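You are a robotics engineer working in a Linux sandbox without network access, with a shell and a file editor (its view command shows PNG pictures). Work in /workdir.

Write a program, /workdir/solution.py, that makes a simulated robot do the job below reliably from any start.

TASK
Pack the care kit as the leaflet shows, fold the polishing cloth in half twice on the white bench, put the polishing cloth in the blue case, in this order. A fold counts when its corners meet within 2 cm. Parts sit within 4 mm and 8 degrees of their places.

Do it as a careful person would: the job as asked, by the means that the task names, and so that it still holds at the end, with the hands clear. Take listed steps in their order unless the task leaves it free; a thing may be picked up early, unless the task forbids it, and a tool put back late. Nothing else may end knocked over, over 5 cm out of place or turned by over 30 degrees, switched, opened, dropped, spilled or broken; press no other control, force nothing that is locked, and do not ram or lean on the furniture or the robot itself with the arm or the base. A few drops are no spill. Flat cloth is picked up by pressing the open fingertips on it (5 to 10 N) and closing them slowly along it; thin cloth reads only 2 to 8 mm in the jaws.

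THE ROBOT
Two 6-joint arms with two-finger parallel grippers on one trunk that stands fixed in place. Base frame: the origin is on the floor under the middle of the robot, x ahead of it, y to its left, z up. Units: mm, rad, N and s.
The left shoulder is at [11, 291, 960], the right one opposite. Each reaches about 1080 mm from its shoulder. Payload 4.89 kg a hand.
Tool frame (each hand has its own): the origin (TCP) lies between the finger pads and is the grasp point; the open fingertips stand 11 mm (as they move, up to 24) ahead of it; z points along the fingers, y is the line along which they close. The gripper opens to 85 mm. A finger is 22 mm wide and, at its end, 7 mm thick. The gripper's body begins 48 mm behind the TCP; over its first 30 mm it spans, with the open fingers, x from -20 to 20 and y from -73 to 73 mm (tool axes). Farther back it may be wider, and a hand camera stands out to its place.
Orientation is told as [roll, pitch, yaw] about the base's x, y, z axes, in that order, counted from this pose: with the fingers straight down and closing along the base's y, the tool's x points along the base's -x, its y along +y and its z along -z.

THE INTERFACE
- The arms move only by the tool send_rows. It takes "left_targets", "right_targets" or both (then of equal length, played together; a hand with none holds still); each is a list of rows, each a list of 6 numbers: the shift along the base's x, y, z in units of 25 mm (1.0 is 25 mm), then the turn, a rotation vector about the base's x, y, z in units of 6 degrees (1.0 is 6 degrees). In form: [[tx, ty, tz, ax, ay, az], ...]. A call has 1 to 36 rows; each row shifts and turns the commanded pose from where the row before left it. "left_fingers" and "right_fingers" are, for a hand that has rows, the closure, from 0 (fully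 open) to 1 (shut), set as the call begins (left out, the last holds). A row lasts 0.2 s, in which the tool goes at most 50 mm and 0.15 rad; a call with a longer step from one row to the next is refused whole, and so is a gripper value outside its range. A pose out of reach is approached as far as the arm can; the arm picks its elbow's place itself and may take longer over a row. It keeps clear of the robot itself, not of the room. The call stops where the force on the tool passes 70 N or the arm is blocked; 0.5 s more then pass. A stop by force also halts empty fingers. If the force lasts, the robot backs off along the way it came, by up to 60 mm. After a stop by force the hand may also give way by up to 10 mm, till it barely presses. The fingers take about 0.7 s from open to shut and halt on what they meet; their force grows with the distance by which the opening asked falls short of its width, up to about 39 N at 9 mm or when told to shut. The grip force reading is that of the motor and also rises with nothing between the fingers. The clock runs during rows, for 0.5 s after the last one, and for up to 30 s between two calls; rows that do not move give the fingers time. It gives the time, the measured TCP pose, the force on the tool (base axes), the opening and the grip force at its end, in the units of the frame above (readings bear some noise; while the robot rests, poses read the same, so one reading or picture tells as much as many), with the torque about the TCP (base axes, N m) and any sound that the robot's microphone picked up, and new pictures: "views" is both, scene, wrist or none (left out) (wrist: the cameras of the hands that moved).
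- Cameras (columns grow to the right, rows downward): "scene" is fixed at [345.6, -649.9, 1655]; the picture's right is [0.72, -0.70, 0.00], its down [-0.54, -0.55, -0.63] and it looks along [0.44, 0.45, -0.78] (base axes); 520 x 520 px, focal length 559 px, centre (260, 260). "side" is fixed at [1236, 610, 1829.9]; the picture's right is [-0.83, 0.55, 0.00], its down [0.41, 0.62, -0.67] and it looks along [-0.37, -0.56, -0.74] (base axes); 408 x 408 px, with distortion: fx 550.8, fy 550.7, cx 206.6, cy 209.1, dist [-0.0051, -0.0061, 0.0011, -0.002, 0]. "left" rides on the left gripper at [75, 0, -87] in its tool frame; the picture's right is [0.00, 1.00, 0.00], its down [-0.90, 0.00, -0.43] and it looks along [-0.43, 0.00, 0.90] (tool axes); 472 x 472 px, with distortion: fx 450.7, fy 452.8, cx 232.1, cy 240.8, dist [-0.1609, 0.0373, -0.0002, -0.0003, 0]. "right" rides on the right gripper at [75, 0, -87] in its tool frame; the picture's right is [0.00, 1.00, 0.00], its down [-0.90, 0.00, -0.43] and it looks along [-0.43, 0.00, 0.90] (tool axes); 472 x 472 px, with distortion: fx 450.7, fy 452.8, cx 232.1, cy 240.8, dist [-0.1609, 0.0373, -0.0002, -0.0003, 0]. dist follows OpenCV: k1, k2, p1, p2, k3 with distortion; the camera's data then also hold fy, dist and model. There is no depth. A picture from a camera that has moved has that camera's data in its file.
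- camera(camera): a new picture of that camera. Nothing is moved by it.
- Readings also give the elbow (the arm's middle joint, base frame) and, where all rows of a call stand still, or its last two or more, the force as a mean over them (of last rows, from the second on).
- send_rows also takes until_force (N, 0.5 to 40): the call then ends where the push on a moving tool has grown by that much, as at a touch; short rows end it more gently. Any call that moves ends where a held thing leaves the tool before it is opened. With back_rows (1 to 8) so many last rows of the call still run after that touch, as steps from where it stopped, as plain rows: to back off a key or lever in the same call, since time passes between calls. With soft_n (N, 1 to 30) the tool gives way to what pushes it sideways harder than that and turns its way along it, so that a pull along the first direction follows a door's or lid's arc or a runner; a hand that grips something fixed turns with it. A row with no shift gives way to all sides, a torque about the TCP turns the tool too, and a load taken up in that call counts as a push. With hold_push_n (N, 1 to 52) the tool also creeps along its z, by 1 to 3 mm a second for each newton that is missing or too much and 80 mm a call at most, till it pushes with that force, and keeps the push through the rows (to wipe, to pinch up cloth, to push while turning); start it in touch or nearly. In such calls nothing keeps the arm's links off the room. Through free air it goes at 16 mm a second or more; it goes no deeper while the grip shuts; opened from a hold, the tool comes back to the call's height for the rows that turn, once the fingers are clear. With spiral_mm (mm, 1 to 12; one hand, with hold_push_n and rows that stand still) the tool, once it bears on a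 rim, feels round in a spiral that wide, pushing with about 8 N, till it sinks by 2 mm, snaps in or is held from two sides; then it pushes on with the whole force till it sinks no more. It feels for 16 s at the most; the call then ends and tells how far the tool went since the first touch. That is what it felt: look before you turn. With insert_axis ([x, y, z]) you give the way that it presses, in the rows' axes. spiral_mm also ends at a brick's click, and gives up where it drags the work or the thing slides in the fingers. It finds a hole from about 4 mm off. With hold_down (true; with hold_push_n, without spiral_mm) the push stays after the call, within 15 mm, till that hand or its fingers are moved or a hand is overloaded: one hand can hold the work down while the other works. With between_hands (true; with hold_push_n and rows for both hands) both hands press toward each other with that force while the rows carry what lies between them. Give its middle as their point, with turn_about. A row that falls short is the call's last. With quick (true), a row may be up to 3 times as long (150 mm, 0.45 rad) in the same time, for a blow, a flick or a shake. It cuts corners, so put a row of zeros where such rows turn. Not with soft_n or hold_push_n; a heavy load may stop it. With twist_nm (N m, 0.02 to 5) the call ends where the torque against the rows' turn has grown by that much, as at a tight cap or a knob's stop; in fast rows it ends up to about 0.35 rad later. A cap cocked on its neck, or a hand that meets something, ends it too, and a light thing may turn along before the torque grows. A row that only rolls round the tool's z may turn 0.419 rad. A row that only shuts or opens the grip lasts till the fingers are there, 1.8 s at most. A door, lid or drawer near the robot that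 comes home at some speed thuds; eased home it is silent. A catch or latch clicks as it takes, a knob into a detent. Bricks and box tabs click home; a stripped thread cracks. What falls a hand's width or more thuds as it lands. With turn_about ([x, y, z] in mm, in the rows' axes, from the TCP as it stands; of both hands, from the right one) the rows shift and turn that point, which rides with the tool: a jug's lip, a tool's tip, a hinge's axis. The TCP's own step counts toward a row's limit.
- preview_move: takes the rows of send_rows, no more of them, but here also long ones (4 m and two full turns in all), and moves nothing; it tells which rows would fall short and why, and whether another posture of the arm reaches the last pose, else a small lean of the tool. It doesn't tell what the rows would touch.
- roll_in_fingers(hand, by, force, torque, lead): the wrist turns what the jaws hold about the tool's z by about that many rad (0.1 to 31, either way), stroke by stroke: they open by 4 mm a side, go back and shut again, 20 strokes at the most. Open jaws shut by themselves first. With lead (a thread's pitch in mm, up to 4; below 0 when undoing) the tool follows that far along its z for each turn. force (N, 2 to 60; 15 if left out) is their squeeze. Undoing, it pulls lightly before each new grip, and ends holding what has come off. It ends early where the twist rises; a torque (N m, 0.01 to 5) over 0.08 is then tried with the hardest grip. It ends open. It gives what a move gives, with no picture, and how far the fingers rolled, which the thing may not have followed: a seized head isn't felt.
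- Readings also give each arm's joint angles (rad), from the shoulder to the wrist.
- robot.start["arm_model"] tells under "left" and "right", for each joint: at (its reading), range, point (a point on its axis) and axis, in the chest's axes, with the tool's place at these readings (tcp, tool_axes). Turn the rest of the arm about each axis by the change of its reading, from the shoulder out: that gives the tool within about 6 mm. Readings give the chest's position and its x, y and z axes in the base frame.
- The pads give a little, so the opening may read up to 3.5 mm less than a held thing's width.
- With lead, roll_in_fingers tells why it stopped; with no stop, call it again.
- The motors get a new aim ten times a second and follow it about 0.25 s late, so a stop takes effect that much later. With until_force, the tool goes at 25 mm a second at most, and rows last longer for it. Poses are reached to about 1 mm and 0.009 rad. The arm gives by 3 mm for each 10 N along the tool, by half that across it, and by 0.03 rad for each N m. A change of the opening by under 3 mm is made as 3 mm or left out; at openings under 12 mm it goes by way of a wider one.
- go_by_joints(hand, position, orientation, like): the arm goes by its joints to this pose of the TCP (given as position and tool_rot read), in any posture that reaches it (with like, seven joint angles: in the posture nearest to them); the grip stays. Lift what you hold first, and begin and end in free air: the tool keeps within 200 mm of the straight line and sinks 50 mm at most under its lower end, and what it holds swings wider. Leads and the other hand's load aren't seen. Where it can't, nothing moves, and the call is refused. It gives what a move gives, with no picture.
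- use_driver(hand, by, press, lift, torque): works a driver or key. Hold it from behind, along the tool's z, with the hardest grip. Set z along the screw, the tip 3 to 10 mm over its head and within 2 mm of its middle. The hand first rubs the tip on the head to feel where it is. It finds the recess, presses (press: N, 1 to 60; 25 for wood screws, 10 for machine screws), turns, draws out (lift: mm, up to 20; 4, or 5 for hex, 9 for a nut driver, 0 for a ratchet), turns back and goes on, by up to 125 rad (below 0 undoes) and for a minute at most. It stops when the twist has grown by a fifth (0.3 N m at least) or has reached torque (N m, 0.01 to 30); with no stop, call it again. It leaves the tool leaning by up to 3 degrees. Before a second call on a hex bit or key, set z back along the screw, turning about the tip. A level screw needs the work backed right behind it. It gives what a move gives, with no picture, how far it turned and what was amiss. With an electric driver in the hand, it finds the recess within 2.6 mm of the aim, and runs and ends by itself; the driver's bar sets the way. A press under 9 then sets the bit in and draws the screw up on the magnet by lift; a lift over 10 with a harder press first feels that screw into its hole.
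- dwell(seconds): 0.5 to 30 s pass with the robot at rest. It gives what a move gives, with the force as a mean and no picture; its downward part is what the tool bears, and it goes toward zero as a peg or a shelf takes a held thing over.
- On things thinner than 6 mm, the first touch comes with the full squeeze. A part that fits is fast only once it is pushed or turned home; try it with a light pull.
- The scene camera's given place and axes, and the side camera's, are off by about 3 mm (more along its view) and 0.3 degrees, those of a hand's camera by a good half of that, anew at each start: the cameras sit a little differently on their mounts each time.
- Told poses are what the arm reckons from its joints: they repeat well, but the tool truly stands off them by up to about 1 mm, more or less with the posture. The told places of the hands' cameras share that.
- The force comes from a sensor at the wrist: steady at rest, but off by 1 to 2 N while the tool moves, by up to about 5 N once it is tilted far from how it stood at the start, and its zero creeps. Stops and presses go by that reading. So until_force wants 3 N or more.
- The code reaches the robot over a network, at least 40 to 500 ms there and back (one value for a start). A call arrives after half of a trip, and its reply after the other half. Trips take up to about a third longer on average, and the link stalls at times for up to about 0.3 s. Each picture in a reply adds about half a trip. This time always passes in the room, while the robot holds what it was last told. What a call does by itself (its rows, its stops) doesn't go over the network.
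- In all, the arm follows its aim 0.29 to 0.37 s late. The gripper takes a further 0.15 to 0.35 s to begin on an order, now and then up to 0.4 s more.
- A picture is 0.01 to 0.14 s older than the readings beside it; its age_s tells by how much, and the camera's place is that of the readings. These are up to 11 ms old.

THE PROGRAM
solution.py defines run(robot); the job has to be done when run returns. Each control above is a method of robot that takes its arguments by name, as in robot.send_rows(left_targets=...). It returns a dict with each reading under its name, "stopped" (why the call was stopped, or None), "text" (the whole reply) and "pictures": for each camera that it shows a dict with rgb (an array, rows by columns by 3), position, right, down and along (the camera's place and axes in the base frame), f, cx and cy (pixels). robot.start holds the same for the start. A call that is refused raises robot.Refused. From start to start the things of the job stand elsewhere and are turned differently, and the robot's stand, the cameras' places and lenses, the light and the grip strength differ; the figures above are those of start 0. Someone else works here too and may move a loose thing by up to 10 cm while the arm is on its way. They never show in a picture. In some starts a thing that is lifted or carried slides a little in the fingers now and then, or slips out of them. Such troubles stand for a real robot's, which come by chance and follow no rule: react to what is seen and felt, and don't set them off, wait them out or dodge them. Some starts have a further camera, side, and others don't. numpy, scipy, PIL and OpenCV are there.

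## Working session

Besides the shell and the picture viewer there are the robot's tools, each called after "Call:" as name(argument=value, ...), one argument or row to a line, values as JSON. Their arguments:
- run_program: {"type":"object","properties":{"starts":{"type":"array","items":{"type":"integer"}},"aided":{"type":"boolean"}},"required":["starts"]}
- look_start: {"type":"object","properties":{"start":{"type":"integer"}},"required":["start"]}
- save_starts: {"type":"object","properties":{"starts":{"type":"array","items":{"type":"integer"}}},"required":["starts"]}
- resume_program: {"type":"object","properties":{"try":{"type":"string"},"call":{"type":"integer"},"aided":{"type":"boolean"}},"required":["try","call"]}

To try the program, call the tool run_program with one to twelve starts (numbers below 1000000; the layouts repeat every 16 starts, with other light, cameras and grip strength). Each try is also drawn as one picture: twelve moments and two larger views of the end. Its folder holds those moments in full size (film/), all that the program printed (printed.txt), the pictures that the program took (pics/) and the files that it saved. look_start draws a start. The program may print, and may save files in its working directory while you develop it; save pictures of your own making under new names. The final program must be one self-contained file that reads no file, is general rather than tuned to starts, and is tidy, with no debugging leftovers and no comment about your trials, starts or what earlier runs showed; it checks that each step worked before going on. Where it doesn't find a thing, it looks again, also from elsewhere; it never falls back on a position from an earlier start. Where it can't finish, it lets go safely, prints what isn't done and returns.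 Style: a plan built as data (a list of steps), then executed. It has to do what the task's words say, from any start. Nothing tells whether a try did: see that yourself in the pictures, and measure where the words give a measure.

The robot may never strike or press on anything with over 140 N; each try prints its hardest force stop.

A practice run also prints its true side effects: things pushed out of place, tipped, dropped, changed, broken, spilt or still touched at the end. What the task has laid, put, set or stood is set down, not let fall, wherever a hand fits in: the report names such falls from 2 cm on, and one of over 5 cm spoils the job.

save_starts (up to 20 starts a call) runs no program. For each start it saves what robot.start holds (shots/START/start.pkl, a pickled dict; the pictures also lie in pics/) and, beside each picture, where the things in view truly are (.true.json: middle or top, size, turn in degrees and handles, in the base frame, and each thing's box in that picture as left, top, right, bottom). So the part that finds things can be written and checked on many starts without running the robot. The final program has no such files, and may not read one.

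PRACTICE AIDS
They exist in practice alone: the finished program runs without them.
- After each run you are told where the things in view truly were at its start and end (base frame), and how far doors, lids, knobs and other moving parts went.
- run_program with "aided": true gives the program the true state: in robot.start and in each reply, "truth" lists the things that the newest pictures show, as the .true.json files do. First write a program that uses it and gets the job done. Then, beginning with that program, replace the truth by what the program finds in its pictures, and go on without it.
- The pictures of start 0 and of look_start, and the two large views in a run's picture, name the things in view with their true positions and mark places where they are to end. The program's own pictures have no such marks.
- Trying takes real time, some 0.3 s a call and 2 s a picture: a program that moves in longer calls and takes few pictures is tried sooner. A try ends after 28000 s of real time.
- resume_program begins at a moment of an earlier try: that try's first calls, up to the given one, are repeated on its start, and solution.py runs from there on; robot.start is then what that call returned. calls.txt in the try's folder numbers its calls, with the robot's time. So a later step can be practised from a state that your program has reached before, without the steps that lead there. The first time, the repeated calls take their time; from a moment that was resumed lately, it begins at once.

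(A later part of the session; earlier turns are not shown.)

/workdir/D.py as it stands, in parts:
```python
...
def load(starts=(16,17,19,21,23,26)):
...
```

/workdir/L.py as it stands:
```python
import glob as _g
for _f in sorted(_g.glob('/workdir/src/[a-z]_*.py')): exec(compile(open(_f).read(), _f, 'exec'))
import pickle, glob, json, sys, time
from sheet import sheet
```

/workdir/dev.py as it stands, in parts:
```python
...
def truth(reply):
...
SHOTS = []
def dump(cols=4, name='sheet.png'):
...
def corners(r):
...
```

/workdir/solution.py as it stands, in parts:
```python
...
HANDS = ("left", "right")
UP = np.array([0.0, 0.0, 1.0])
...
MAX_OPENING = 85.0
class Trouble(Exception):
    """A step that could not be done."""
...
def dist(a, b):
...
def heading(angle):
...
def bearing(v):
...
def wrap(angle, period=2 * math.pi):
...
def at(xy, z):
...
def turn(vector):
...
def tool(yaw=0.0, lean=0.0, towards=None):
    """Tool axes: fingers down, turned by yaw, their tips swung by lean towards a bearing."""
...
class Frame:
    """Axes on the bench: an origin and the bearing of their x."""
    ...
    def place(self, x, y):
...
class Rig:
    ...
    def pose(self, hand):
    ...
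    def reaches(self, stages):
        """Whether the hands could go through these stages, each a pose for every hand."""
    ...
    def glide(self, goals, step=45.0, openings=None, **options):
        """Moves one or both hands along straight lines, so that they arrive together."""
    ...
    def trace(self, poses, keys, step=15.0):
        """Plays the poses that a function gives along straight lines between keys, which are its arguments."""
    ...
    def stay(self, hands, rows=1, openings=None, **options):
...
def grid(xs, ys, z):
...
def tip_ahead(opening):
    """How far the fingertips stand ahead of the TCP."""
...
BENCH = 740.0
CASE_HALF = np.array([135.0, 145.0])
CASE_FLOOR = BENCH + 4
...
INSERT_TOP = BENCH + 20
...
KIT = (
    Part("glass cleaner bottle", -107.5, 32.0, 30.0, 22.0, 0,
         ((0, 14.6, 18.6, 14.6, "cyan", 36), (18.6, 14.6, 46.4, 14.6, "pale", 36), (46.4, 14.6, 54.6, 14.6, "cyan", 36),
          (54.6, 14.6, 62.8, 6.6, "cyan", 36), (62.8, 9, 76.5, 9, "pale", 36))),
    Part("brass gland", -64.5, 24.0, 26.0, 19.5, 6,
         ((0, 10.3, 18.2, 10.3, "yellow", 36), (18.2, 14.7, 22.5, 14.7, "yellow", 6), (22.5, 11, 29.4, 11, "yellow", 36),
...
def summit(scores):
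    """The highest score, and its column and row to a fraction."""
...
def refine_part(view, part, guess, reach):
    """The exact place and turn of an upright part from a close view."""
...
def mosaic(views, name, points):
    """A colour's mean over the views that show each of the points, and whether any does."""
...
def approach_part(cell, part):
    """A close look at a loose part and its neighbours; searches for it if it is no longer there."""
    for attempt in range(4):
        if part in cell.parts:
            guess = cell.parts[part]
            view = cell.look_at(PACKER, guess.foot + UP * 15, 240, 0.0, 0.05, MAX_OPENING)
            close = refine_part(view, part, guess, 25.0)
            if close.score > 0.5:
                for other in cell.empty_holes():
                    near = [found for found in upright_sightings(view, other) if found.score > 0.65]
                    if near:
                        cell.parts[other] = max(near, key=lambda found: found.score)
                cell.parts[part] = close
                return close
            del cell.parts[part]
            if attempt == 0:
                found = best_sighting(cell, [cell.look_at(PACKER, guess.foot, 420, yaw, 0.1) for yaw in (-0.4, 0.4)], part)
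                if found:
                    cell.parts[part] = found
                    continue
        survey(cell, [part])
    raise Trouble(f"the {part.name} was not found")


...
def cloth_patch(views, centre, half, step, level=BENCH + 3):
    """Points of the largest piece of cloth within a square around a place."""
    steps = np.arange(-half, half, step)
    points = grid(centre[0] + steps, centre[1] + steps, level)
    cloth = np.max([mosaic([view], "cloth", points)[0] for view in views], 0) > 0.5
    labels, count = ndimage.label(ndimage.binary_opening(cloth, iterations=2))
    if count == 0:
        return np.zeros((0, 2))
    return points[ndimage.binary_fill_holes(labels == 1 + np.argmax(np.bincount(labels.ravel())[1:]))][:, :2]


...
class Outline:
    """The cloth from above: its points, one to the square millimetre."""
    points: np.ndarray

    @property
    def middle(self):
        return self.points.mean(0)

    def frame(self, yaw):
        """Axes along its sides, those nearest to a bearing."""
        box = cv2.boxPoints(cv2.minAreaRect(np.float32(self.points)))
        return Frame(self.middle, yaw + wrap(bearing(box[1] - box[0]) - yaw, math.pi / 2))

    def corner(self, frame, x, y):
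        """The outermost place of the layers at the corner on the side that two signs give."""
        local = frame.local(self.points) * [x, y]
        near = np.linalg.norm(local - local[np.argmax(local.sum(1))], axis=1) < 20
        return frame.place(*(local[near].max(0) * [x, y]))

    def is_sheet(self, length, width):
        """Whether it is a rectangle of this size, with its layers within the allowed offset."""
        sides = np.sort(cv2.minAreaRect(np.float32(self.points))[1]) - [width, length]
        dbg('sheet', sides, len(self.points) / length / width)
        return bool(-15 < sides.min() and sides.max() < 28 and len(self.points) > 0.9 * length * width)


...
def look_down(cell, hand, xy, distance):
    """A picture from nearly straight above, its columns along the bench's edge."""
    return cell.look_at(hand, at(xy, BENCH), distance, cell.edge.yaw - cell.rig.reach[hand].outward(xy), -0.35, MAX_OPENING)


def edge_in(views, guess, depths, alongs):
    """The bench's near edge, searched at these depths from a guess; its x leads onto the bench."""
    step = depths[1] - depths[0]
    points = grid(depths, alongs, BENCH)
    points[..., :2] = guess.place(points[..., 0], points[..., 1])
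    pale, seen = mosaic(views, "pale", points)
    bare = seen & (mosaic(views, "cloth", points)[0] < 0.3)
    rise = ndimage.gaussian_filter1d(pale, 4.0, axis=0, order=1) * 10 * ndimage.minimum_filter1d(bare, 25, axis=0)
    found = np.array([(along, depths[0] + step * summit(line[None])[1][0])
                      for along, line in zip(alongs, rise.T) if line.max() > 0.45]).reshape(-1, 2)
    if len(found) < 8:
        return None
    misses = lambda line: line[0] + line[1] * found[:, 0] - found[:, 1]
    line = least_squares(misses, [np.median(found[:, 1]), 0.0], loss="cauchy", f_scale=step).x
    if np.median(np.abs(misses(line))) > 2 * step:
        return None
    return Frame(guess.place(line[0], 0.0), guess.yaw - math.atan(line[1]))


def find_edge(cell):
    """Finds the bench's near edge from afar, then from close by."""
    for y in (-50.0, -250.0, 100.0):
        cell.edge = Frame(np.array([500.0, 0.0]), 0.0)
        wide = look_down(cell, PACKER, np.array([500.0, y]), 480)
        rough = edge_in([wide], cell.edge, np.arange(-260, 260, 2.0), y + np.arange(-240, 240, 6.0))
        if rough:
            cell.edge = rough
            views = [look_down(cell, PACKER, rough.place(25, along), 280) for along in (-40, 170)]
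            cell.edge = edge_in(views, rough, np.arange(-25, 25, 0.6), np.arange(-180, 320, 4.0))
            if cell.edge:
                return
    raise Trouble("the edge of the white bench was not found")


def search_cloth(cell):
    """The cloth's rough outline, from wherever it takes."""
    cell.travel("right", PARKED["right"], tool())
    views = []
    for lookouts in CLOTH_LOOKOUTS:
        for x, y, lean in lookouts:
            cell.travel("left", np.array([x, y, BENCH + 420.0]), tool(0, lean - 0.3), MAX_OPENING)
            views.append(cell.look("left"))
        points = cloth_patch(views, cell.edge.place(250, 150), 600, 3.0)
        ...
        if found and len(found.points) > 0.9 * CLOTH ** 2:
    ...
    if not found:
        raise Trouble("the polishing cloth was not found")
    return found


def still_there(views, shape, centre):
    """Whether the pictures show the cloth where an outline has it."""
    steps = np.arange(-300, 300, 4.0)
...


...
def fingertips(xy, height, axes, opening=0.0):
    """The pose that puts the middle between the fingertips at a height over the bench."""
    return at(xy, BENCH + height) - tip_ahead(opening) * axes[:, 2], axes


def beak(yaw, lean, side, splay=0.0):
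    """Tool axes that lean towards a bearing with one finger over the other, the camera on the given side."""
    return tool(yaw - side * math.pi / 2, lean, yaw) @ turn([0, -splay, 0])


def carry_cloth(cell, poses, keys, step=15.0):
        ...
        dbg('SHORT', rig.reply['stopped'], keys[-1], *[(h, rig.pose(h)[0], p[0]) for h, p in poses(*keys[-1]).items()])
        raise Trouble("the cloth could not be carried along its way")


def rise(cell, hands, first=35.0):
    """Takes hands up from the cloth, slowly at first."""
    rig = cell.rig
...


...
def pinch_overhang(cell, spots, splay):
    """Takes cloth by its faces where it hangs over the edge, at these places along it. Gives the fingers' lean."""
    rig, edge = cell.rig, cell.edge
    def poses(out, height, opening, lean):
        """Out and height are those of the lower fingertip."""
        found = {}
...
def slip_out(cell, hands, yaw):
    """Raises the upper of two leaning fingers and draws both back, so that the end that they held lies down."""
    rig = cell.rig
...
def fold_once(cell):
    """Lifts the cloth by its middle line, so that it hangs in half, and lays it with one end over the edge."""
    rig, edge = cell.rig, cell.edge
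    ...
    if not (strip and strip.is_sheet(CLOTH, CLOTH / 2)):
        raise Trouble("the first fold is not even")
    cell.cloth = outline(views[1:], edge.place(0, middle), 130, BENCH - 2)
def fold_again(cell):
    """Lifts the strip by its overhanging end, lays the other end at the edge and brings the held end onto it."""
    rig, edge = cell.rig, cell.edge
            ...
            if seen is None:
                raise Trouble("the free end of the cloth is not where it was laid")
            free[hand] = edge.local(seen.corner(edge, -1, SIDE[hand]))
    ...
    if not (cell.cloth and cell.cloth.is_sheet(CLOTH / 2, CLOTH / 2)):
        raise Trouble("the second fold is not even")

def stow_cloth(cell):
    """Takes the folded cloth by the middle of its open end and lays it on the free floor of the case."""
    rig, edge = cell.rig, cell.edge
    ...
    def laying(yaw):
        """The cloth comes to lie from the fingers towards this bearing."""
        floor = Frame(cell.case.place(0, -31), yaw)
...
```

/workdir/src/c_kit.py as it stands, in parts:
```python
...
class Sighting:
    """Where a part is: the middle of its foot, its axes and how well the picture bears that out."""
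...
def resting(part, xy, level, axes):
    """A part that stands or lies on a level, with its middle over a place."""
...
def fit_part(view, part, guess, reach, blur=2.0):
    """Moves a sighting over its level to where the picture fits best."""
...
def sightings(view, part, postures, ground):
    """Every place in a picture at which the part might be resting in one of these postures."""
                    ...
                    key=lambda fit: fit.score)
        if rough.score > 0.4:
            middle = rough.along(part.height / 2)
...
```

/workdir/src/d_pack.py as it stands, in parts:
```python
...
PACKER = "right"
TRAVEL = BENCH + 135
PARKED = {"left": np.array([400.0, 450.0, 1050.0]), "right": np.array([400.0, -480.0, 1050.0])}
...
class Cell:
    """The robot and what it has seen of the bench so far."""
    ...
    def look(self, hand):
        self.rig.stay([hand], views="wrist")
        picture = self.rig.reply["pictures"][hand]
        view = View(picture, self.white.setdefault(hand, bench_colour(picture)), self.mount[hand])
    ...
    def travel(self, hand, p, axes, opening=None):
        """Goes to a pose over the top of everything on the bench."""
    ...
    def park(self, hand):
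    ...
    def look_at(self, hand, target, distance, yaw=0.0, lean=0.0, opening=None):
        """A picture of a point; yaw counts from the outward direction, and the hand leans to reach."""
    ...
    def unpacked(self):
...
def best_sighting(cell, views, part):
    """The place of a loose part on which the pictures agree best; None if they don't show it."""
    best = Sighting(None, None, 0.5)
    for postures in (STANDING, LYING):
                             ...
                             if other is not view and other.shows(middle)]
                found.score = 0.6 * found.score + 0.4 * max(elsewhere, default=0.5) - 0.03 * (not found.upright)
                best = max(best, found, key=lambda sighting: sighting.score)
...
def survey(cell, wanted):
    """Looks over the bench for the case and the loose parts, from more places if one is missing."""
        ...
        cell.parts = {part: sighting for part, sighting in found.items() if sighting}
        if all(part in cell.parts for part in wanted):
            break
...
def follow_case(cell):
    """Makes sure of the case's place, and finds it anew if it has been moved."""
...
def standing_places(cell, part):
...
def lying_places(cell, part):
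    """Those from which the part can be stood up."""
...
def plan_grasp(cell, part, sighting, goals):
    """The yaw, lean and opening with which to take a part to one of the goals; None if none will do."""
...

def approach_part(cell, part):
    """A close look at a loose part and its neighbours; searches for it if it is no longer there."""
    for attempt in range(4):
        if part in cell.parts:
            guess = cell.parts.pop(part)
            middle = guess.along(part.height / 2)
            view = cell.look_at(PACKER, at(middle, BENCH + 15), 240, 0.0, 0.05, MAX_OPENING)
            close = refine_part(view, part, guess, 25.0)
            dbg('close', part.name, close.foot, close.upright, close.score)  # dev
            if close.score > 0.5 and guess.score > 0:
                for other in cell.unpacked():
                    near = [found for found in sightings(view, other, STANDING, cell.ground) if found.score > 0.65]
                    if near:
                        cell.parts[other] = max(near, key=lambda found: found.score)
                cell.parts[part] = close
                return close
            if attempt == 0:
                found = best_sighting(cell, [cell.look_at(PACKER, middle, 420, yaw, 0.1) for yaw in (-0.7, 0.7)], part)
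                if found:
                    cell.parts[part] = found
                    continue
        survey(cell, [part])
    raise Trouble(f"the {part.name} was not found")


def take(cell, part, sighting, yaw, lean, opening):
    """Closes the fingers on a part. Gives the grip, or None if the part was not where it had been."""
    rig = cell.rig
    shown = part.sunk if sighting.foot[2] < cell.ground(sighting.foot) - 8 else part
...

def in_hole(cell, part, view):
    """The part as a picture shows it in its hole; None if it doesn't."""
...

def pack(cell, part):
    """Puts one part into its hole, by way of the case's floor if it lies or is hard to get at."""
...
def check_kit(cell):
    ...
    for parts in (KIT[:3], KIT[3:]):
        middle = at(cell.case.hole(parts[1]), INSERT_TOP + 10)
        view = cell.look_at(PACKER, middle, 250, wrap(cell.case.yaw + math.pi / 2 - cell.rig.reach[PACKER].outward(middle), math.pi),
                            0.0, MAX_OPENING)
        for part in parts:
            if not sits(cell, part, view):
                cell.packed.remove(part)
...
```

View /workdir/v/a.png

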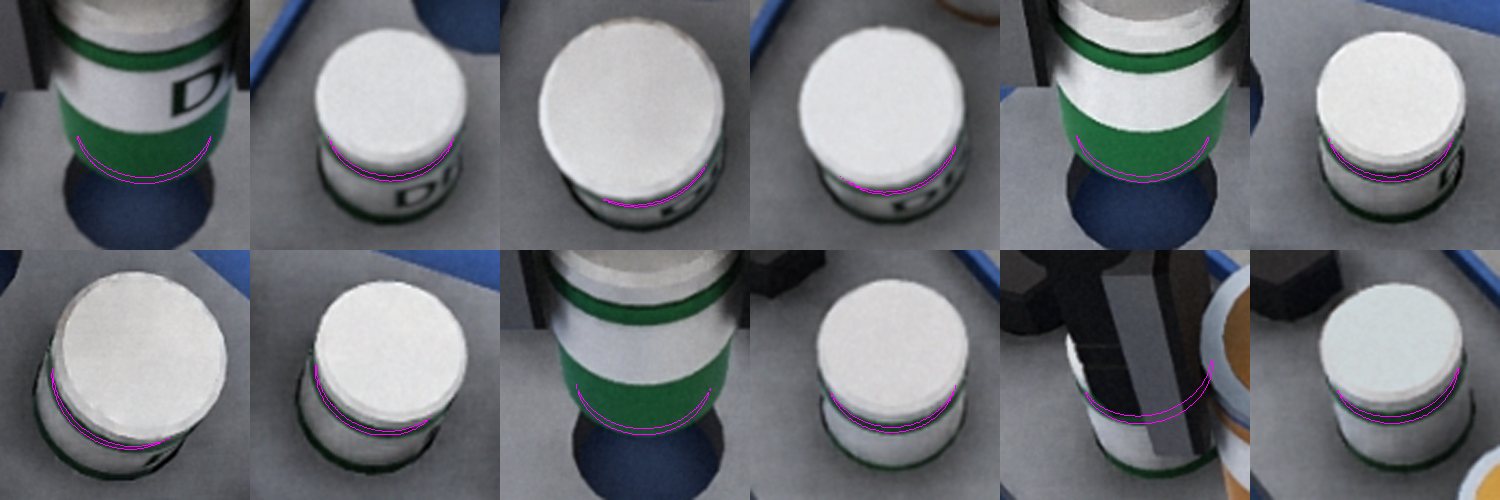

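```bash
cd /workdir && python3 - <<'EOF'
p='/workdir/src/d_pack.py'; s=open(p).read()
a=s.index('def in_hole'); b=s.index('def pack(cell')
s=s[:a]+'''def look_at_row(cell, part, aside=0.0):
    """A slanting picture of a part's hole from across the row."""
    hole = at(cell.case.hole(part), INSERT_TOP + 12)
    across = wrap(cell.case.yaw + math.pi / 2 - cell.rig.reach[PACKER].outward(hole), math.pi)
    return cell.look_at(PACKER, hole, 250, across + aside, 0.25, MAX_OPENING)


def sits(cell, part, view):
    """Whether a part is in its hole, by this picture or else by those from other sides."""
    seat = cell.seat(part)

    def shown(view):
        seen = refine_part(view, part.sunk, seat, 6.0)
        dbg('seated', seen.foot - seat.foot, seen.score, np.degrees(wrap(seen.yaw - seat.yaw, 2 * math.pi / max(part.symmetry, 1))))  # dev
        return seen.score > 0.4 and dist(seen.foot, seat.foot) < 3.5

    return shown(view) or any(shown(look_at_row(cell, part, aside)) for aside in (0.3, -0.5))


'''+s[b:]
a=s.index('        middle = at(cell.case.hole(parts[1])'); b=s.index('        for part in parts:\n            if not sits')
s=s[:a]+'        view = look_at_row(cell, parts[1])\n'+s[b:]
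s=s.replace("if close.score > 0.5 and guess.score > 0:","if close.score > 0.5:")
open(p,'w').write(s)
EOF
cat > src/e_cloth.py <<'EOF'


# ---------------------------------------------------------------- seeing the cloth

CLOTH = 342.0
SIDE = {"left": 1, "right": -1}
CLOTH_LOOKOUTS = [[(450, 170, 0.1), (650, 170, 0.1)], [(450, 450, 0.1), (650, 430, 0.1), (520, -60, 0.1)]]


def cloth_patch(views, centre, half, step, level=BENCH + 3):
    """Points of the largest piece of cloth within a square around a place."""
    steps = np.arange(-half, half, step)
    points = grid(centre[0] + steps, centre[1] + steps, level)
    cloth = np.max([mosaic([view], "cloth", points)[0] for view in views], 0) > 0.5
    labels, count = ndimage.label(ndimage.binary_opening(cloth, iterations=2))
    if count == 0:
        return np.zeros((0, 2))
    return points[ndimage.binary_fill_holes(labels == 1 + np.argmax(np.bincount(labels.ravel())[1:]))][:, :2]


@dataclass
class Outline:
    """The cloth from above: its points, one to the square millimetre."""
    points: np.ndarray

    @property
    def middle(self):
        return self.points.mean(0)

    def frame(self, yaw):
        """Axes along its sides, those nearest to a bearing."""
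        box = cv2.boxPoints(cv2.minAreaRect(np.float32(self.points)))
        return Frame(self.middle, yaw + wrap(bearing(box[1] - box[0]) - yaw, math.pi / 2))

    def corner(self, frame, x, y):
        """The outermost place of the layers at the corner on the side that two signs give."""
        local = frame.local(self.points) * [x, y]
        near = np.linalg.norm(local - local[np.argmax(local.sum(1))], axis=1) < 20
        return frame.place(*(local[near].max(0) * [x, y]))

    def is_sheet(self, length, width):
        """Whether it is a rectangle of this size, with its layers within the allowed offset."""
        sides = np.sort(cv2.minAreaRect(np.float32(self.points))[1]) - [width, length]
        dbg('sheet', sides, len(self.points) / length / width)  # dev
        return bool(-20 < sides.min() and sides.max() < 32 and len(self.points) > 0.88 * length * width)


def outline(views, centre, half=300.0, level=BENCH + 3):
    points = cloth_patch(views, centre, half, 1.0, level)
    return Outline(points) if len(points) > 500 else None


def look_down(cell, hand, xy, distance):
    """A picture from nearly straight above, its columns along the bench's edge."""
    return cell.look_at(hand, at(xy, BENCH), distance, cell.edge.yaw - cell.rig.reach[hand].outward(xy), -0.35, MAX_OPENING)


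def edge_in(views, guess, depths, alongs):
    """The bench's near edge, searched at these depths from a guess; its x leads onto the bench."""
    step = depths[1] - depths[0]
    points = grid(depths, alongs, BENCH)
    points[..., :2] = guess.place(points[..., 0], points[..., 1])
    pale, seen = mosaic(views, "pale", points)
    bare = seen & (mosaic(views, "cloth", points)[0] < 0.3)
    rise = ndimage.gaussian_filter1d(pale, 4.0, axis=0, order=1) * 10 * ndimage.minimum_filter1d(bare, 25, axis=0)
    found = np.array([(along, depths[0] + step * summit(line[None])[1][0])
                      for along, line in zip(alongs, rise.T) if line.max() > 0.45]).reshape(-1, 2)
    if len(found) < 8:
        return None
    misses = lambda line: line[0] + line[1] * found[:, 0] - found[:, 1]
    line = least_squares(misses, [np.median(found[:, 1]), 0.0], loss="cauchy", f_scale=step).x
    if np.median(np.abs(misses(line))) > 2 * step:
        return None
    return Frame(guess.place(line[0], 0.0), guess.yaw - math.atan(line[1]))


def find_edge(cell):
    """Finds the bench's near edge from afar, then from close by."""
    for y in (-50.0, -250.0, 100.0):
        cell.edge = Frame(np.array([500.0, 0.0]), 0.0)
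        wide = look_down(cell, PACKER, np.array([500.0, y]), 480)
        rough = edge_in([wide], cell.edge, np.arange(-260, 260, 2.0), y + np.arange(-240, 240, 6.0))
        if rough:
            cell.edge = rough
            views = [look_down(cell, PACKER, rough.place(25, along), 280) for along in (-40, 170)]
            cell.edge = edge_in(views, rough, np.arange(-25, 25, 0.6), np.arange(-180, 320, 4.0))
            dbg('edge', rough.xy, rough.yaw, cell.edge and (cell.edge.xy, cell.edge.yaw * 1000))  # dev
            if cell.edge:
                return
    cell.edge = None
    raise Trouble("the edge of the white bench was not found")


def search_cloth(cell):
    """The cloth's rough outline, from wherever it takes."""
    cell.park("right")
    views = []
    for lookouts in CLOTH_LOOKOUTS:
        for x, y, lean in lookouts:
            cell.travel("left", np.array([x, y, BENCH + 420.0]), tool(0, lean - 0.3), MAX_OPENING)
            views.append(cell.look("left"))
        points = cloth_patch(views, cell.edge.place(250, 150), 600, 3.0)
        found = outline(views, points.mean(0)) if len(points) else None
        if found and len(found.points) > 0.9 * CLOTH ** 2:
            break
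    if not found:
        raise Trouble("the polishing cloth was not found")
    return found


def still_there(views, shape):
    """Whether the pictures show the cloth where an outline has it."""
    steps = np.arange(-300, 300, 4.0)
    points = grid(shape.middle[0] + steps, shape.middle[1] + steps, BENCH + 3)
    cloth, seen = mosaic(views, "cloth", points)
    expected = np.zeros(seen.shape, bool)
    expected[tuple(np.clip((shape.points - shape.middle + 302) // 4, 0, len(steps) - 1).astype(int).T)] = True
    return not ndimage.binary_erosion(seen & (expected != (cloth > 0.5)), iterations=2).sum() > 12


# ---------------------------------------------------------------- handling the cloth

OVERHANG_GAP = 4.0
SPLAY = 0.12


def fingertips(xy, height, axes, opening=0.0):
    """The pose that puts the middle between the fingertips at a height over the bench."""
    return at(xy, BENCH + height) - tip_ahead(opening) * axes[:, 2], axes


def beak(yaw, lean, side, splay=0.0):
    """Tool axes that lean towards a bearing with one finger over the other, the camera on the given side."""
    return tool(yaw - side * math.pi / 2, lean, yaw) @ turn([0, -splay, 0])


def pinched(cell, hands):
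    return all(cell.rig.opening(hand) > 0.9 for hand in hands)


def carry_cloth(cell, poses, keys, step=15.0):
    arrived = cell.rig.trace(poses, keys, step)
    if not arrived: dbg('SHORT', cell.rig.reply['stopped'], keys[-1], *[(h, cell.rig.pose(h)[0], p[0]) for h, p in poses(*keys[-1]).items()])  # dev
    if not pinched(cell, poses(*keys[-1])):
        raise Trouble("the cloth slipped out of the fingers")
    if not arrived:
        raise Trouble("the cloth could not be carried along its way")


def rise(cell, hands):
    """Takes hands up from the cloth, slowly at first."""
    rig = cell.rig
    rig.glide({h: (rig.aim[h][0] + 35 * UP, None) for h in hands}, 8.0)
    rig.glide({h: (at(rig.aim[h][0], TRAVEL + 25), None) for h in hands})


def gather(cell, hands):
    """Presses the open fingertips on flat cloth and closes them slowly along it. Tells whether all hold some."""
    rig = cell.rig
    rig.stay(hands, 4, hold_push_n=7.0)
    for opening, rows in ((24, 2), (14, 2), (0, 6)):
        rig.stay(hands, rows, {h: opening for h in hands}, hold_push_n=7.0)
    dbg('gather', *[rig.opening(h) for h in hands])  # dev
    return pinched(cell, hands)


def pinch_overhang(cell, spots, splay):
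    """Takes cloth by its faces where it hangs over the edge, at these places along it. Gives the fingers' lean."""
    rig, edge = cell.rig, cell.edge

    def poses(out, height, opening, lean):
        """Out and height are those of the lower fingertip."""
        found = {}
        for hand, along in spots.items():
            p, axes = fingertips(edge.place(-out, along), height, beak(edge.yaw, lean, SIDE[hand], splay), opening)
            found[hand] = p + axes[:, 1] * np.sign(axes[2, 1]) * opening / 2, axes
        return found

    for lean in (0.8, 0.72, 0.64, 0.56):
        wide = min(50 / math.sin(lean), MAX_OPENING)
        stages = [poses(0, 150, wide, 0.2), poses(40, 50, wide, lean), poses(38, -32, wide, lean),
                  poses(OVERHANG_GAP, -32, wide, lean), poses(OVERHANG_GAP, 7, wide, lean)]
        if rig.reaches(stages):
            break
    dbg('lean', lean)  # dev
    for _ in range(3):
        for stage, step in zip(stages, (45, 45, 25, 10, 8)):
            if not rig.glide(stage, step, {h: wide for h in spots}):
                dbg('hem', rig.reply['stopped'], [(rig.pose(h)[0], stage[h][0]) for h in spots])  # dev
                raise Trouble("the cloth at the edge of the bench is out of reach")
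        for opening in (56, 40, 24, 10):
            rig.glide(poses(OVERHANG_GAP - 1, 7, opening, lean), openings={h: opening for h in spots})
        rig.stay(spots, 1, {h: 0 for h in spots})
        dbg('faces', *[rig.opening(h) for h in spots])  # dev
        if pinched(cell, spots):
            return lean
        slip_out(cell, spots, edge.yaw)
    raise Trouble("the end of the cloth could not be pinched")


def slip_out(cell, hands, yaw):
    """Raises the upper of two leaning fingers and draws both back, so that the end that they held lies down."""
    rig = cell.rig
    upward = {h: rig.aim[h][1][:, 1] * np.sign(rig.aim[h][1][2, 1]) for h in hands}
    rig.glide({h: (rig.aim[h][0] + 11 * upward[h], None) for h in hands}, 4.0, {h: 26 for h in hands})
    rig.glide({h: (rig.aim[h][0] + at(-32 * heading(yaw), 4), None) for h in hands}, 6.0)
    rise(cell, hands)


def fold_once(cell):
    """Lifts the cloth by its middle line, so that it hangs in half, and lays it with one end over the edge."""
    rig, edge = cell.rig, cell.edge
    half = CLOTH / 2 - 14

    def bar(x, y, yaw, half, height):
        return {h: fingertips(edge.place(x, y) + SIDE[h] * half * heading(edge.yaw + yaw), height, tool(edge.yaw + yaw))
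                for h in HANDS}

    def laying(y, skew):
        """The hem touches down first; the fold follows it down in an arc."""
        return [(half - 6 + skew * share, y + back, 0.04, half - 2, height) for share, back, height in
                ((1, 215, 184), (1, 205, 166), (1, 155, 136), (1, 80, 70), (0.8, 20, 25), (0.5, 5, 8), (0, 0, 6))]

    def slack(keys):
        return min(rig.reach[h].slack(*pose) for key in keys for h, pose in bar(*key).items())

    shape = search_cloth(cell)
    for _ in range(5):
        frame = shape.frame(edge.yaw)
        views = [look_down(cell, h, frame.place(0, SIDE[h] * CLOTH / 2), 440) for h in HANDS]
        shape = outline(views, shape.middle)
        if not (shape and shape.is_sheet(CLOTH, CLOTH)):
            shape = search_cloth(cell)
            continue
        frame = shape.frame(edge.yaw)
        left, right = (edge.local(np.mean([(outline([view], shape.middle) or shape).corner(frame, x, y) for x in (1, -1)], 0))
                       for view, y in zip(views, (1, -1)))
        dev_mid(cell, left, right)  # dev
        start = (*(left + right) / 2, bearing(left - right), half)
        dbg('start', start, slack([(*start, 2), (*start, 184)]))  # dev
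        rig.glide(bar(*start, 130), openings={h: 38 for h in HANDS})
        if not still_there([cell.look(h) for h in HANDS], shape):
            dbg('moved?')  # dev
            continue
        rig.glide(bar(*start, 30))
        rig.glide(bar(*start, 2), 10.0)
        if gather(cell, HANDS):
            break
        rig.stay(HANDS, 5, {h: 38 for h in HANDS})
        rise(cell, HANDS)
    else:
        raise Trouble("the polishing cloth could not be picked up by its middle")
    keys = max((laying(y, skew) for skew in (60, 45, 30, 15, 0) for y in (10, 35, 60, 85, 110)),
               key=lambda keys: min(slack(keys), 12))
    dbg('lay', keys[0], slack(keys))  # dev
    carry_cloth(cell, bar, [(*start, 2), (*start, 20), (*start[:3], half - 2, 184)] + keys)
    rig.stay(HANDS, 4, {h: 22 for h in HANDS})
    rise(cell, HANDS)
    cell.park("left")
    middle = keys[-1][1] + CLOTH / 4
    views = [look_down(cell, "right", edge.place(depth, middle), distance) for depth, distance in ((200, 360), (10, 280))]
    C3(rig, 'fold1', False); keep(rig.reply['pictures']['right']['rgb'][::-1, ::-1], 'fold1')  # dev
    strip = outline(views, edge.place(140, middle))
    cell.cloth = outline(views[1:], edge.place(0, middle), 130, BENCH - 2)
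    if not (strip and cell.cloth and strip.is_sheet(CLOTH, CLOTH / 2)):
        raise Trouble("the first fold is not even")


def fold_again(cell):
    """Lifts the strip by its overhanging end, lays the other end at the edge and brings the held end onto it."""
    rig, edge = cell.rig, cell.edge
    ends = {h: edge.local(cell.cloth.corner(edge, -1, SIDE[h])) for h in HANDS}
    dbg('ends', ends)  # dev
    spots = {h: ends[h][1] - SIDE[h] * 22 for h in HANDS}
    half, y = (spots["left"] - spots["right"]) / 2, (spots["left"] + spots["right"]) / 2

    def bar(x, height, lean=0.0, along=y, yaw=0.0):
        return {h: fingertips(edge.place(x, along) + SIDE[h] * half * heading(edge.yaw + yaw + math.pi / 2), height,
                              beak(edge.yaw + yaw, lean, SIDE[h], SPLAY)) for h in HANDS}

    def free_corner(hand):
        seen = outline([cell.look(hand)], edge.place(-40, y + SIDE[hand] * (half + 10)), 80)
        if seen is None:
            raise Trouble("the free end of the cloth is not where it was laid")
        return edge.local(seen.corner(edge, -1, SIDE[hand]))

    rig.glide({h: (p + [0, SIDE[h] * 60, 0], axes) for h, (p, axes) in bar(0, 220, 0.1).items()})
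    lean = pinch_overhang(cell, spots, SPLAY)
    carry_cloth(cell, bar, [(1 - OVERHANG_GAP, 7, lean), (0, 40, 0.6), (60, 200, 0.2)])
    for pull in (279, 269, 259):
        outward = next((tilt for tilt in (0.0, 0.1, 0.2, 0.3)
                        if all(rig.reach[h].slack(*pose) > 4 for h, pose in bar(pull, 90, tilt).items())), 0.4)
        dbg('outward', outward)  # dev
        carry_cloth(cell, bar, [(60, 200, 0.2), (70, 300, 0), (50, 335, 0), (25, 346, 0), (-28, 346, 0)])
        rig.robot.dwell(seconds=1.5)
        carry_cloth(cell, bar, [(-28, 346, 0), (-28, 308, 0), (40, 300, 0), (160, 205, 0), (pull - 40, 90, outward)])
        carry_cloth(cell, bar, [(pull - 40, 90, outward), (pull, 90, outward)], 4.0)
        carry_cloth(cell, bar, [(pull, 90, outward), (140, 125, 0), (75, 90, 0), (40, 75, 0)])
        free = {h: free_corner(h) for h in HANDS}
        dbg('free', pull, free); C3(rig, 'laid', False)  # dev
        if free["left"][0] + free["right"][0] < -26 or pull < 260:
            break
        carry_cloth(cell, bar, [(40, 75, 0), (60, 200, 0.2)])
    yaw = np.clip(bearing(free["left"] - free["right"]) - bearing(ends["left"] - ends["right"]), -0.14, 0.14)
    goal = Frame(free["left"], yaw).place(*([-OVERHANG_GAP, y - 2] - ends["left"]))
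    dbg('goal', goal, yaw)  # dev
    carry_cloth(cell, bar, [(40, 75, 0, y, 0), (goal[0] + 18, 40, lean, goal[1], yaw), (goal[0], 14, lean, goal[1], yaw)], 8.0)
    slip_out(cell, HANDS, edge.yaw + yaw)
    cell.park("left")
    follow_case(cell)
    middle = edge.place(goal[0] + 65, goal[1])
    cell.cloth = outline([look_down(cell, "right", middle, 320)], middle, 200)
    keep(rig.reply['pictures']['right']['rgb'][::-1, ::-1], 'fold2'); C3(rig, 'FOLD2', False)  # dev
    if not (cell.cloth and cell.cloth.is_sheet(CLOTH / 2, CLOTH / 2)):
        raise Trouble("the second fold is not even")


def case_in_place(cell, view):
    """Whether a picture shows the case's free floor where it is taken to be, as far as the cloth lets it."""
    points = grid(np.arange(-120, 121, 6.0), np.arange(-130, 70, 6.0), CASE_FLOOR)
    points[..., :2] = cell.case.place(points[..., 0], points[..., 1])
    pale, seen = mosaic([view], "pale", points)
    dbg('floor', seen.sum(), (seen & (pale > 0.5)).sum())  # dev
    return (seen & (pale > 0.5)).sum() <= 0.12 * seen.sum()


def stow_cloth(cell):
    """Takes the folded cloth by the middle of its open end and lays it on the free floor of the case."""
    rig, edge = cell.rig, cell.edge

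    def held(x, y, height, yaw, lean):
        return {PACKER: fingertips((x, y), height, beak(yaw, lean, SIDE[PACKER]))}

    def laying(yaw):
        """The cloth comes to lie from the fingers towards this bearing."""
        floor = Frame(cell.case.floor(), yaw)
        return [(*floor.place(x, 0), height, yaw, lean) for x, height, lean in
                ((96, 255, 0.15), (96, 168, 0.15), (88, 150, 0.15), (60, 134, 0), (1, 86, 0), (-34, 52, 0.3),
                 (-62, 28, 0.7), (-70, 18, 0.8))]

    def ease(keys):
        return min(20, *(rig.reach[PACKER].slack(*held(*key)[PACKER]) for key in keys)) - abs(keys[0][3])

    middle = edge.local(cell.cloth.middle)[1]
    lean = pinch_overhang(cell, {PACKER: middle}, 0.0)
    carry_cloth(cell, held, [(*edge.place(x, middle), height, edge.yaw, tilt) for x, height, tilt in
                             ((1 - OVERHANG_GAP, 7, lean), (0, 40, 0.6), (50, 120, 0.3), (90, 170, 0.2), (100, 255, 0.15))])
    for _ in range(3):
        keys = max((laying(wrap(cell.case.yaw + k * math.pi)) for k in (0, 1)), key=ease)
        dbg('keys', keys[0], ease(keys))  # dev
        rig.glide(held(*keys[0]), 20.0)
        there = case_in_place(cell, cell.look(PACKER))
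        keep(rig.reply['pictures']['right']['rgb'][::-1, ::-1], 'over')  # dev
        if there:
            break
        follow_case(cell)
    carry_cloth(cell, held, keys, 9.0)
    slip_out(cell, [PACKER], keys[0][3])
    cell.cloth = outline([look_down(cell, PACKER, cell.case.floor(), 400)], cell.case.floor(), 135, CASE_FLOOR + 8)
    keep(rig.reply['pictures']['right']['rgb'][::-1, ::-1], 'case'); C3(rig, 'CASE', False)  # dev
    if not (cell.cloth and cell.cloth.is_sheet(CLOTH / 2, CLOTH / 2)):
        raise Trouble("the cloth does not lie folded in the case")
    dbg('in case', cell.case.local(cell.cloth.points).min(0), cell.case.local(cell.cloth.points).max(0))  # dev
    if (np.abs(cell.case.local(cell.cloth.points)) < CASE_HALF).all(1).mean() < 0.97:
        raise Trouble("the cloth hangs out of the case")
EOF
cat > src/f_main.py <<'EOF'


# ---------------------------------------------------------------- the job

def clear_view(cell):
    cell.rig.glide({hand: (PARKED[hand], tool()) for hand in HANDS})


def let_go(cell):
    """Sets down whatever the hands still hold, and takes them clear."""
    rig = cell.rig
    hands = [hand for hand in HANDS if rig.shut[hand]]
    if hands:
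        short = max(40 - cell.edge.local(rig.aim[hand][0])[0] for hand in hands) if cell.edge else 0
        if short > 0:
            rig.glide({hand: (rig.aim[hand][0] + at(short * heading(cell.edge.yaw), 30), None) for hand in hands}, 15.0)
        rig.glide({hand: (at(rig.aim[hand][0], BENCH + 35), None) for hand in hands}, 5.0, until_force=5.0)
        rig.stay(hands, 5, {hand: min(rig.opening(hand) + 20, MAX_OPENING) for hand in hands})
        rise(cell, hands)
    for hand in HANDS:
        cell.park(hand)


PLAN = [
    ("clear the view of the bench", clear_view),
    ("find the case and the parts", survey, KIT),
    ("measure the holes of the case", calibrate),
    *[(f"pack the {part.name}", pack, part) for part in KIT],
    ("check the packed kit", check_kit),
    ("find the edge of the bench", find_edge),
    ("fold the cloth in half", fold_once),
    ("fold the cloth in half again", fold_again),
    ("put the cloth in the case", stow_cloth),
]


def run(robot):
    cell = Cell(robot)
    for done, (name, step, *arguments) in enumerate(PLAN):
        try:
            step(cell, *arguments)
        except (Trouble, robot.Refused) as trouble:
            dbg('TROUBLE', name, str(trouble))  # dev
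            print(f"Could not {name}: {trouble}.")
            print("Not done:", "; ".join(left[0] for left in PLAN[done:]))
            break
    else:
        print("The kit is packed, and the folded cloth is in the case.")
    let_go(cell)
EOF
cat > dev2.py <<'EOF'
def dev_mid(cell, left, right):
    C = corners(cell.rig.reply)
    if C is not None: dbg('mid err', *[min((cell.edge.place(*m) - (C[i] + C[i - 1])[:2] / 2 for i in range(4)), key=np.linalg.norm) for m in (left, right)])
def C3(rig, tag, fresh=True):
    r = rig.robot.camera(camera='scene') if fresh else rig.reply
    c = corners(r)
    if c is None: dbg(tag, None); return
    rel = (c[1:] - c[0]).astype(int).tolist(); T = truth(r)['polishing cloth']
    dbg(tag, str(c[0].astype(int).tolist()), str(rel).replace(' ', ''), 'd01 %.0f d23 %.0f d03 %.0f d12 %.0f ALL %.0f open %.2f top %d' % (dist(c[0], c[1]), dist(c[2], c[3]), dist(c[0], c[3]), dist(c[1], c[2]), max(dist(a, b) for a in c for b in c), T['lies_open'], T['top_z'])); return c
def keep(im, tag):
    im = cv2.resize(np.ascontiguousarray(im), (472, 472)); cv2.putText(im, tag, (5, 465), 0, 0.8, (255, 255, 0), 2); SHOTS.append(im); dump(4)
EOF
cat > mkdev.sh <<'EOF'
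#!/bin/bash
# full job with logging; optional extra file is appended
cat src/[a-f]_*.py dev.py dev2.py $1 > solution.py; python3 -m py_compile solution.py; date
EOF
cat > mkfinal.sh <<'EOF'
#!/bin/bash
cat src/[a-f]_*.py | grep -v '# dev$' > solution.py; python3 -m py_compile solution.py; python3 -m pyflakes solution.py 2>/dev/null; grep -nE "dbg|dev_|truth|keep\(" solution.py; wc -l solution.py; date
EOF
chmod +x mkdev.sh mkfinal.sh; ./mkfinal.sh; ./mkdev.sh; cat > t11.py <<'EOF'
from t10 import *
def dbg(*a): pass
import L; L.dbg=dbg
d='runs/016_start17'; V,case=views(d)
class R: start=pickle.load(open('shots/1/start.pkl','rb'))
cell=Cell(R); cell.case=case
for part in KIT:
    t=time.time(); s=best_sighting(cell,V[:4],part); cell.parts[part]=s; print(part.name,s.foot,s.upright,round(s.score,2),round(time.time()-t,1))
for part in KIT:
    for f in (turned_seats,standing_places):
        t=time.time(); print(f.__name__,plan_grasp(cell,part,cell.parts[part],f(cell,part)),round(time.time()-t,1),end=' ')
    ok=[]
    t=time.time()
    for axes in LYING:
        s=resting(part,cell.parts[part].foot,BENCH,axes)
        a=plan_grasp(cell,part,s,standing_places(cell,part))
        ok.append('%.2f'%a[1] if a else ('L' if plan_grasp(cell,part,s,lying_places(cell,part)) else '-'))
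    print(ok,round(time.time()-t,1),len(lying_places(cell,part)))
EOF
python3 t11.py
```

```text
1528 solution.py
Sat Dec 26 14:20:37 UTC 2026
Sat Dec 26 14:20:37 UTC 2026
glass cleaner bottle [ 867.59 -116.31  740.  ] True 0.83 0.1
brass gland [492.15 -11.95 740.  ] True 0.62 0.4
grease tub [ 801.2  -184.31  740.  ] True 0.9 0.1
stopping plug [ 648.91 -151.53  740.  ] True 0.7 0.9Traceback (most recent call last):
  File "/workdir/t11.py", line 8, in <module>
    t=time.time(); s=best_sighting(cell,V[:4],part); cell.parts[part]=s; print(part.name,s.foot,s.upright,round(s.score,2),round(time.time()-t,1))
                                                                                         ^^^^^^
AttributeError: 'NoneType' object has no attribute 'foot'
```

```bash
cd /workdir && cat > t11.py <<'EOF'
from t10 import *
d='runs/016_start17'; V,case=views(d)
class R: start=pickle.load(open('shots/1/start.pkl','rb'))
cell=Cell(R); cell.case=case
part=KIT[4]; ims=[]
for v in V[:4]:
    print([(f.foot,round(f.score,2)) for f in sightings(v,part,STANDING,cell.ground)], fit_part(v,part,Sighting(np.array([491.9,-86.7,740]),np.eye(3)),4,4).score)
    ims.append(np.uint8(np.clip(v.rgb*190,0,255))[::-1,::-1])
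cv2.imwrite('v/a.png',np.hstack(ims)[:,:,::-1])
EOF
python3 t11.py
```

```text
[] 0.0
[(array([493.08, -86.87, 740.  ]), 0.47)] 0.4726981222629547
[] 0.0
[] 0.0
```

View /workdir/v/a.png

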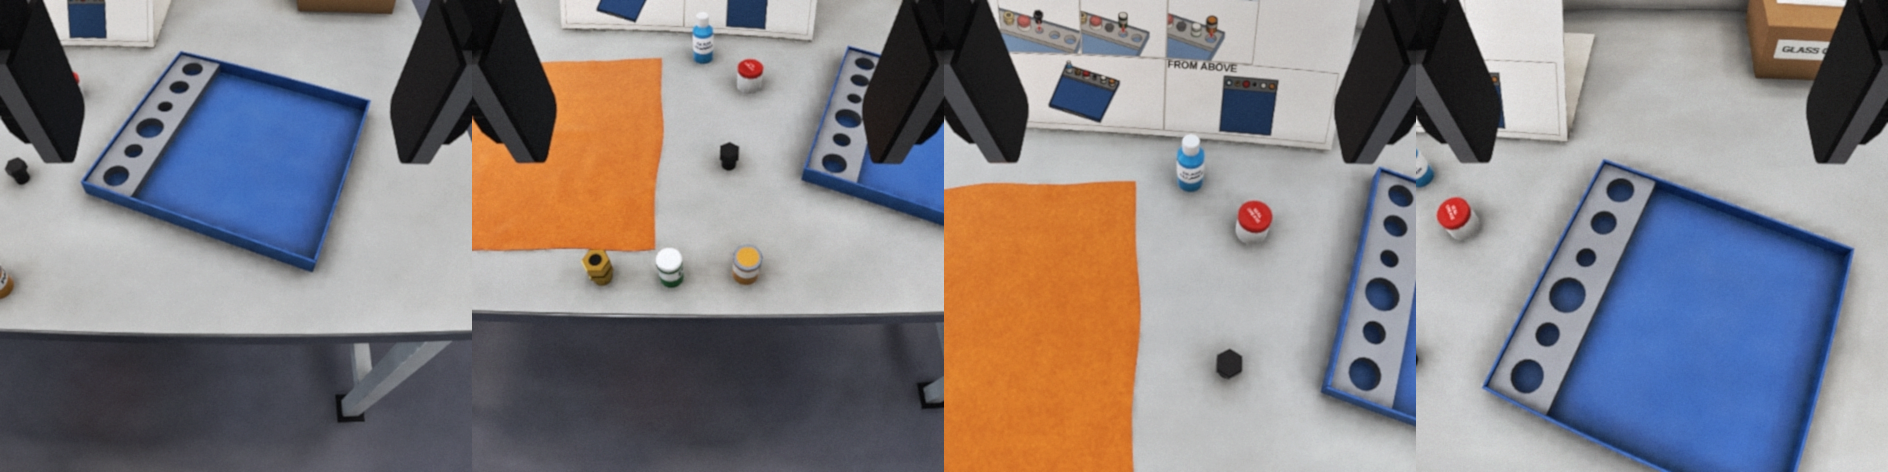

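```bash
cd /workdir && python3 - <<'EOF'
p='/workdir/src/d_pack.py'; s=open(p).read()
a=s.index('def approach_part'); b=s.index('def take(')
s=s[:a]+'''def approach_part(cell, part):
    """A close look at a loose part and its neighbours; more if in doubt, and a search if it is no longer there."""
    for _ in range(5):
        if part in cell.parts:
            guess = cell.parts.pop(part)
            middle = at(guess.along(part.height / 2), BENCH + 15)
            view = cell.look_at(PACKER, middle, 240, 0.0, 0.1, MAX_OPENING)
            found = refine_part(view, part, guess, 25.0)
            dbg('close', part.name, found.foot, found.upright, found.score)  # dev
            if not (guess.upright and guess.score > 0 and found.score > 0.7):
                around = [cell.look_at(PACKER, middle, 380, yaw, 0.2) for yaw in (-0.9, 0.9)]
                found = best_sighting(cell, [view] + around, part)
                if found and dist(found.along(part.height / 2)[:2], middle[:2]) > 30:
                    cell.parts[part] = found
                    continue
                found = found and refine_part(view, part, found, 6.0)
            if found and found.score > 0.4:
                for other in cell.unpacked():
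                    near = [seen for seen in sightings(view, other, STANDING, cell.ground) if seen.score > 0.65]
                    if near:
                        cell.parts[other] = max(near, key=lambda seen: seen.score)
                cell.parts[part] = replace(found, score=0.0)
                return found
        survey(cell, [part])
    raise Trouble(f"the {part.name} was not found")


'''+s[b:]
s=s.replace("best = Sighting(None, None, 0.5)","best = Sighting(None, None, 0.44)")
s=s.replace("- 0.03 * (not found.upright)","- 0.04 * (not found.upright)")
open(p,'w').write(s)
EOF
cat > t11.py <<'EOF'
from t10 import *
import L; L.dbg=lambda *a: None
class R: start=pickle.load(open('shots/1/start.pkl','rb'))
for d in sorted(glob.glob('runs/016_start*')):
    V,case=views(d); cell=Cell(R); cell.case=case; out=[]
    T={t['name']:t for t in json.load(open(f'shots/{int(d[-2:])%16}/pics/000_scene.true.json'))} if 0 else None
    for part in KIT:
        s=best_sighting(cell,V[:4],part); cell.parts[part]=s; out.append('%s%.2f(%d,%d)'%('' if s.upright else 'LYING',s.score,*s.foot[:2]) if s else 'None')
    print(d[-2:],*out)
    if d[-2:] not in ('17','24','28'): continue
    for part in KIT:
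        ok=[]; t=time.time()
        if not cell.parts[part]: continue
        for axes in LYING:
            s=resting(part,cell.parts[part].foot,BENCH,axes)
            a=plan_grasp(cell,part,s,standing_places(cell,part))
            ok.append('%.2f'%a[1] if a else ('L' if plan_grasp(cell,part,s,lying_places(cell,part)) else '-'))
        print('  ',*ok,round(time.time()-t,1),len(lying_places(cell,part)))
EOF
python3 t11.py
```

```text
17 0.83(867,-116) 0.62(492,-11) 0.90(801,-184) 0.70(648,-151) 0.48(493,-86) 0.71(497,-166)
   0.30 0.30 L L L L 0.30 0.30 0.30 0.30 0.30 0.30 1.2 101
   L 0.66 0.66 0.66 -0.90 0.66 0.66 0.66 0.66 0.66 0.66 0.66 1.4 101
   -0.90 0.66 L L L L L 0.66 0.66 0.66 -0.90 -0.78 1.6 101
   -0.78 -0.90 0.66 -0.90 0.66 0.66 0.66 0.66 0.66 -0.90 0.66 0.66 1.4 101
   0.66 0.66 0.66 0.66 -0.66 0.66 0.66 0.66 0.66 0.66 0.66 0.66 1.3 101
   0.66 0.66 0.66 -0.90 -0.90 0.66 L 0.66 0.66 0.66 0.66 0.66 1.5 101
18 0.76(508,-124) 0.82(577,-184) 0.94(731,-196) 0.93(500,-244) 0.72(673,-187) 0.85(766,-131)
20 0.90(796,-159) 0.61(953,-210) 0.92(892,-194) 0.93(662,-172) 0.67(669,-227) 0.86(809,-236)
21 0.85(886,-9) 0.66(593,-15) 0.87(904,-93) 0.68(598,-73) 0.73(721,-103) 0.80(793,-41)
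22 0.90(768,-182) 0.71(574,-162) 0.90(964,-233) 0.77(858,-146) 0.64(865,-225) 0.84(685,-149)
23 0.90(845,-244) 0.74(687,-245) 0.93(818,-179) 0.77(732,-192) 0.79(869,-389) 0.91(559,-233)
24 0.87(965,-80) 0.70(816,-161) 0.90(897,-150) 0.87(610,-173) 0.45(615,-107) 0.86(714,-121)
   -0.90 - - - - - - - 0.66 0.30 0.30 0.30 0.6 91
   0.66 -0.78 L L L L 0.66 0.66 L 0.66 -0.78 -0.78 1.5 92
   -0.78 L L L L L L 0.66 0.66 0.66 L L 1.6 92
   -0.90 -0.78 -0.78 -0.90 L 0.66 0.66 0.66 0.66 0.66 0.66 0.66 1.4 93
   -0.66 -0.66 0.66 0.66 -0.66 0.66 0.66 0.66 0.66 0.66 0.66 0.66 1.3 92
   -0.78 -0.78 L L L 0.66 0.66 0.66 0.66 L L -0.78 1.7 92
25 0.84(1016,-276) 0.67(649,-57) 0.86(920,-195) 0.73(659,-157) 0.63(704,-209) 0.79(809,-184)
26 0.88(736,-147) 0.69(733,-203) 0.91(856,-200) 0.79(604,-199) None 0.84(790,-186)
28 0.87(924,-197) 0.65(664,-150) 0.90(937,-132) 0.71(603,-107) 0.66(745,-157) 0.85(817,-174)
   0.30 L L L L L L 0.30 0.30 0.30 0.30 0.30 1.2 107
   0.66 -0.78 0.66 L 0.66 0.66 0.66 0.66 0.66 0.66 0.66 0.66 1.5 108
   - - - - - - - 0.66 0.66 - - - 0.7 108
   0.66 L L 0.66 -0.90 0.66 0.66 0.66 0.66 0.66 0.66 0.66 1.6 108
   0.66 -0.66 0.66 L L 0.66 0.66 0.66 -0.66 0.66 -0.66 0.66 1.5 108
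   0.66 L L L L L 0.66 0.66 0.66 L L 0.66 1.7 108
```

```bash
cd /workdir && python3 - <<'EOF'
p='/workdir/src/d_pack.py'; s=open(p).read()
s=s.replace("best = Sighting(None, None, 0.44)","best = Sighting(None, None, 0.38)")
s=s.replace("if all(part in cell.parts for part in wanted):","if all(part in cell.parts and cell.parts[part].score > 0.55 for part in wanted):")
open(p,'w').write(s)
p='/workdir/src/c_kit.py'; s=open(p).read()
s=s.replace("if rough.score > 0.4:","if rough.score > 0.32:")
open(p,'w').write(s)
EOF
sed -i "s/if d\[-2:\] not in .*/continue/" t11.py; python3 t11.py; ./mkdev.sh
```

```text
17 0.83(867,-116) 0.62(492,-11) 0.90(801,-184) 0.70(648,-151) 0.48(493,-86) 0.71(497,-166)
18 0.76(508,-124) 0.82(577,-184) 0.94(731,-196) 0.93(500,-244) 0.72(673,-187) 0.85(766,-131)
20 0.90(796,-159) 0.61(953,-210) 0.92(892,-194) 0.93(662,-172) 0.67(669,-227) 0.86(809,-236)
21 0.85(886,-9) 0.66(593,-15) 0.87(904,-93) 0.68(598,-73) 0.73(721,-103) 0.80(793,-41)
22 0.90(768,-182) 0.71(574,-162) 0.90(964,-233) 0.77(858,-146) 0.64(865,-225) 0.84(685,-149)
23 0.90(845,-244) 0.74(687,-245) 0.93(818,-179) 0.77(732,-192) 0.79(869,-389) 0.91(559,-233)
24 0.87(965,-80) 0.70(816,-161) 0.90(897,-150) 0.87(610,-173) 0.45(615,-107) 0.86(714,-121)
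25 0.84(1016,-276) 0.67(649,-57) 0.86(920,-195) 0.73(659,-157) 0.63(704,-209) 0.79(809,-184)
26 0.88(736,-147) 0.69(733,-203) 0.91(856,-200) 0.79(604,-199) None 0.84(790,-186)
28 0.87(924,-197) 0.65(664,-150) 0.90(937,-132) 0.71(603,-107) 0.66(745,-157) 0.85(817,-174)
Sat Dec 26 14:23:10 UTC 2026
```

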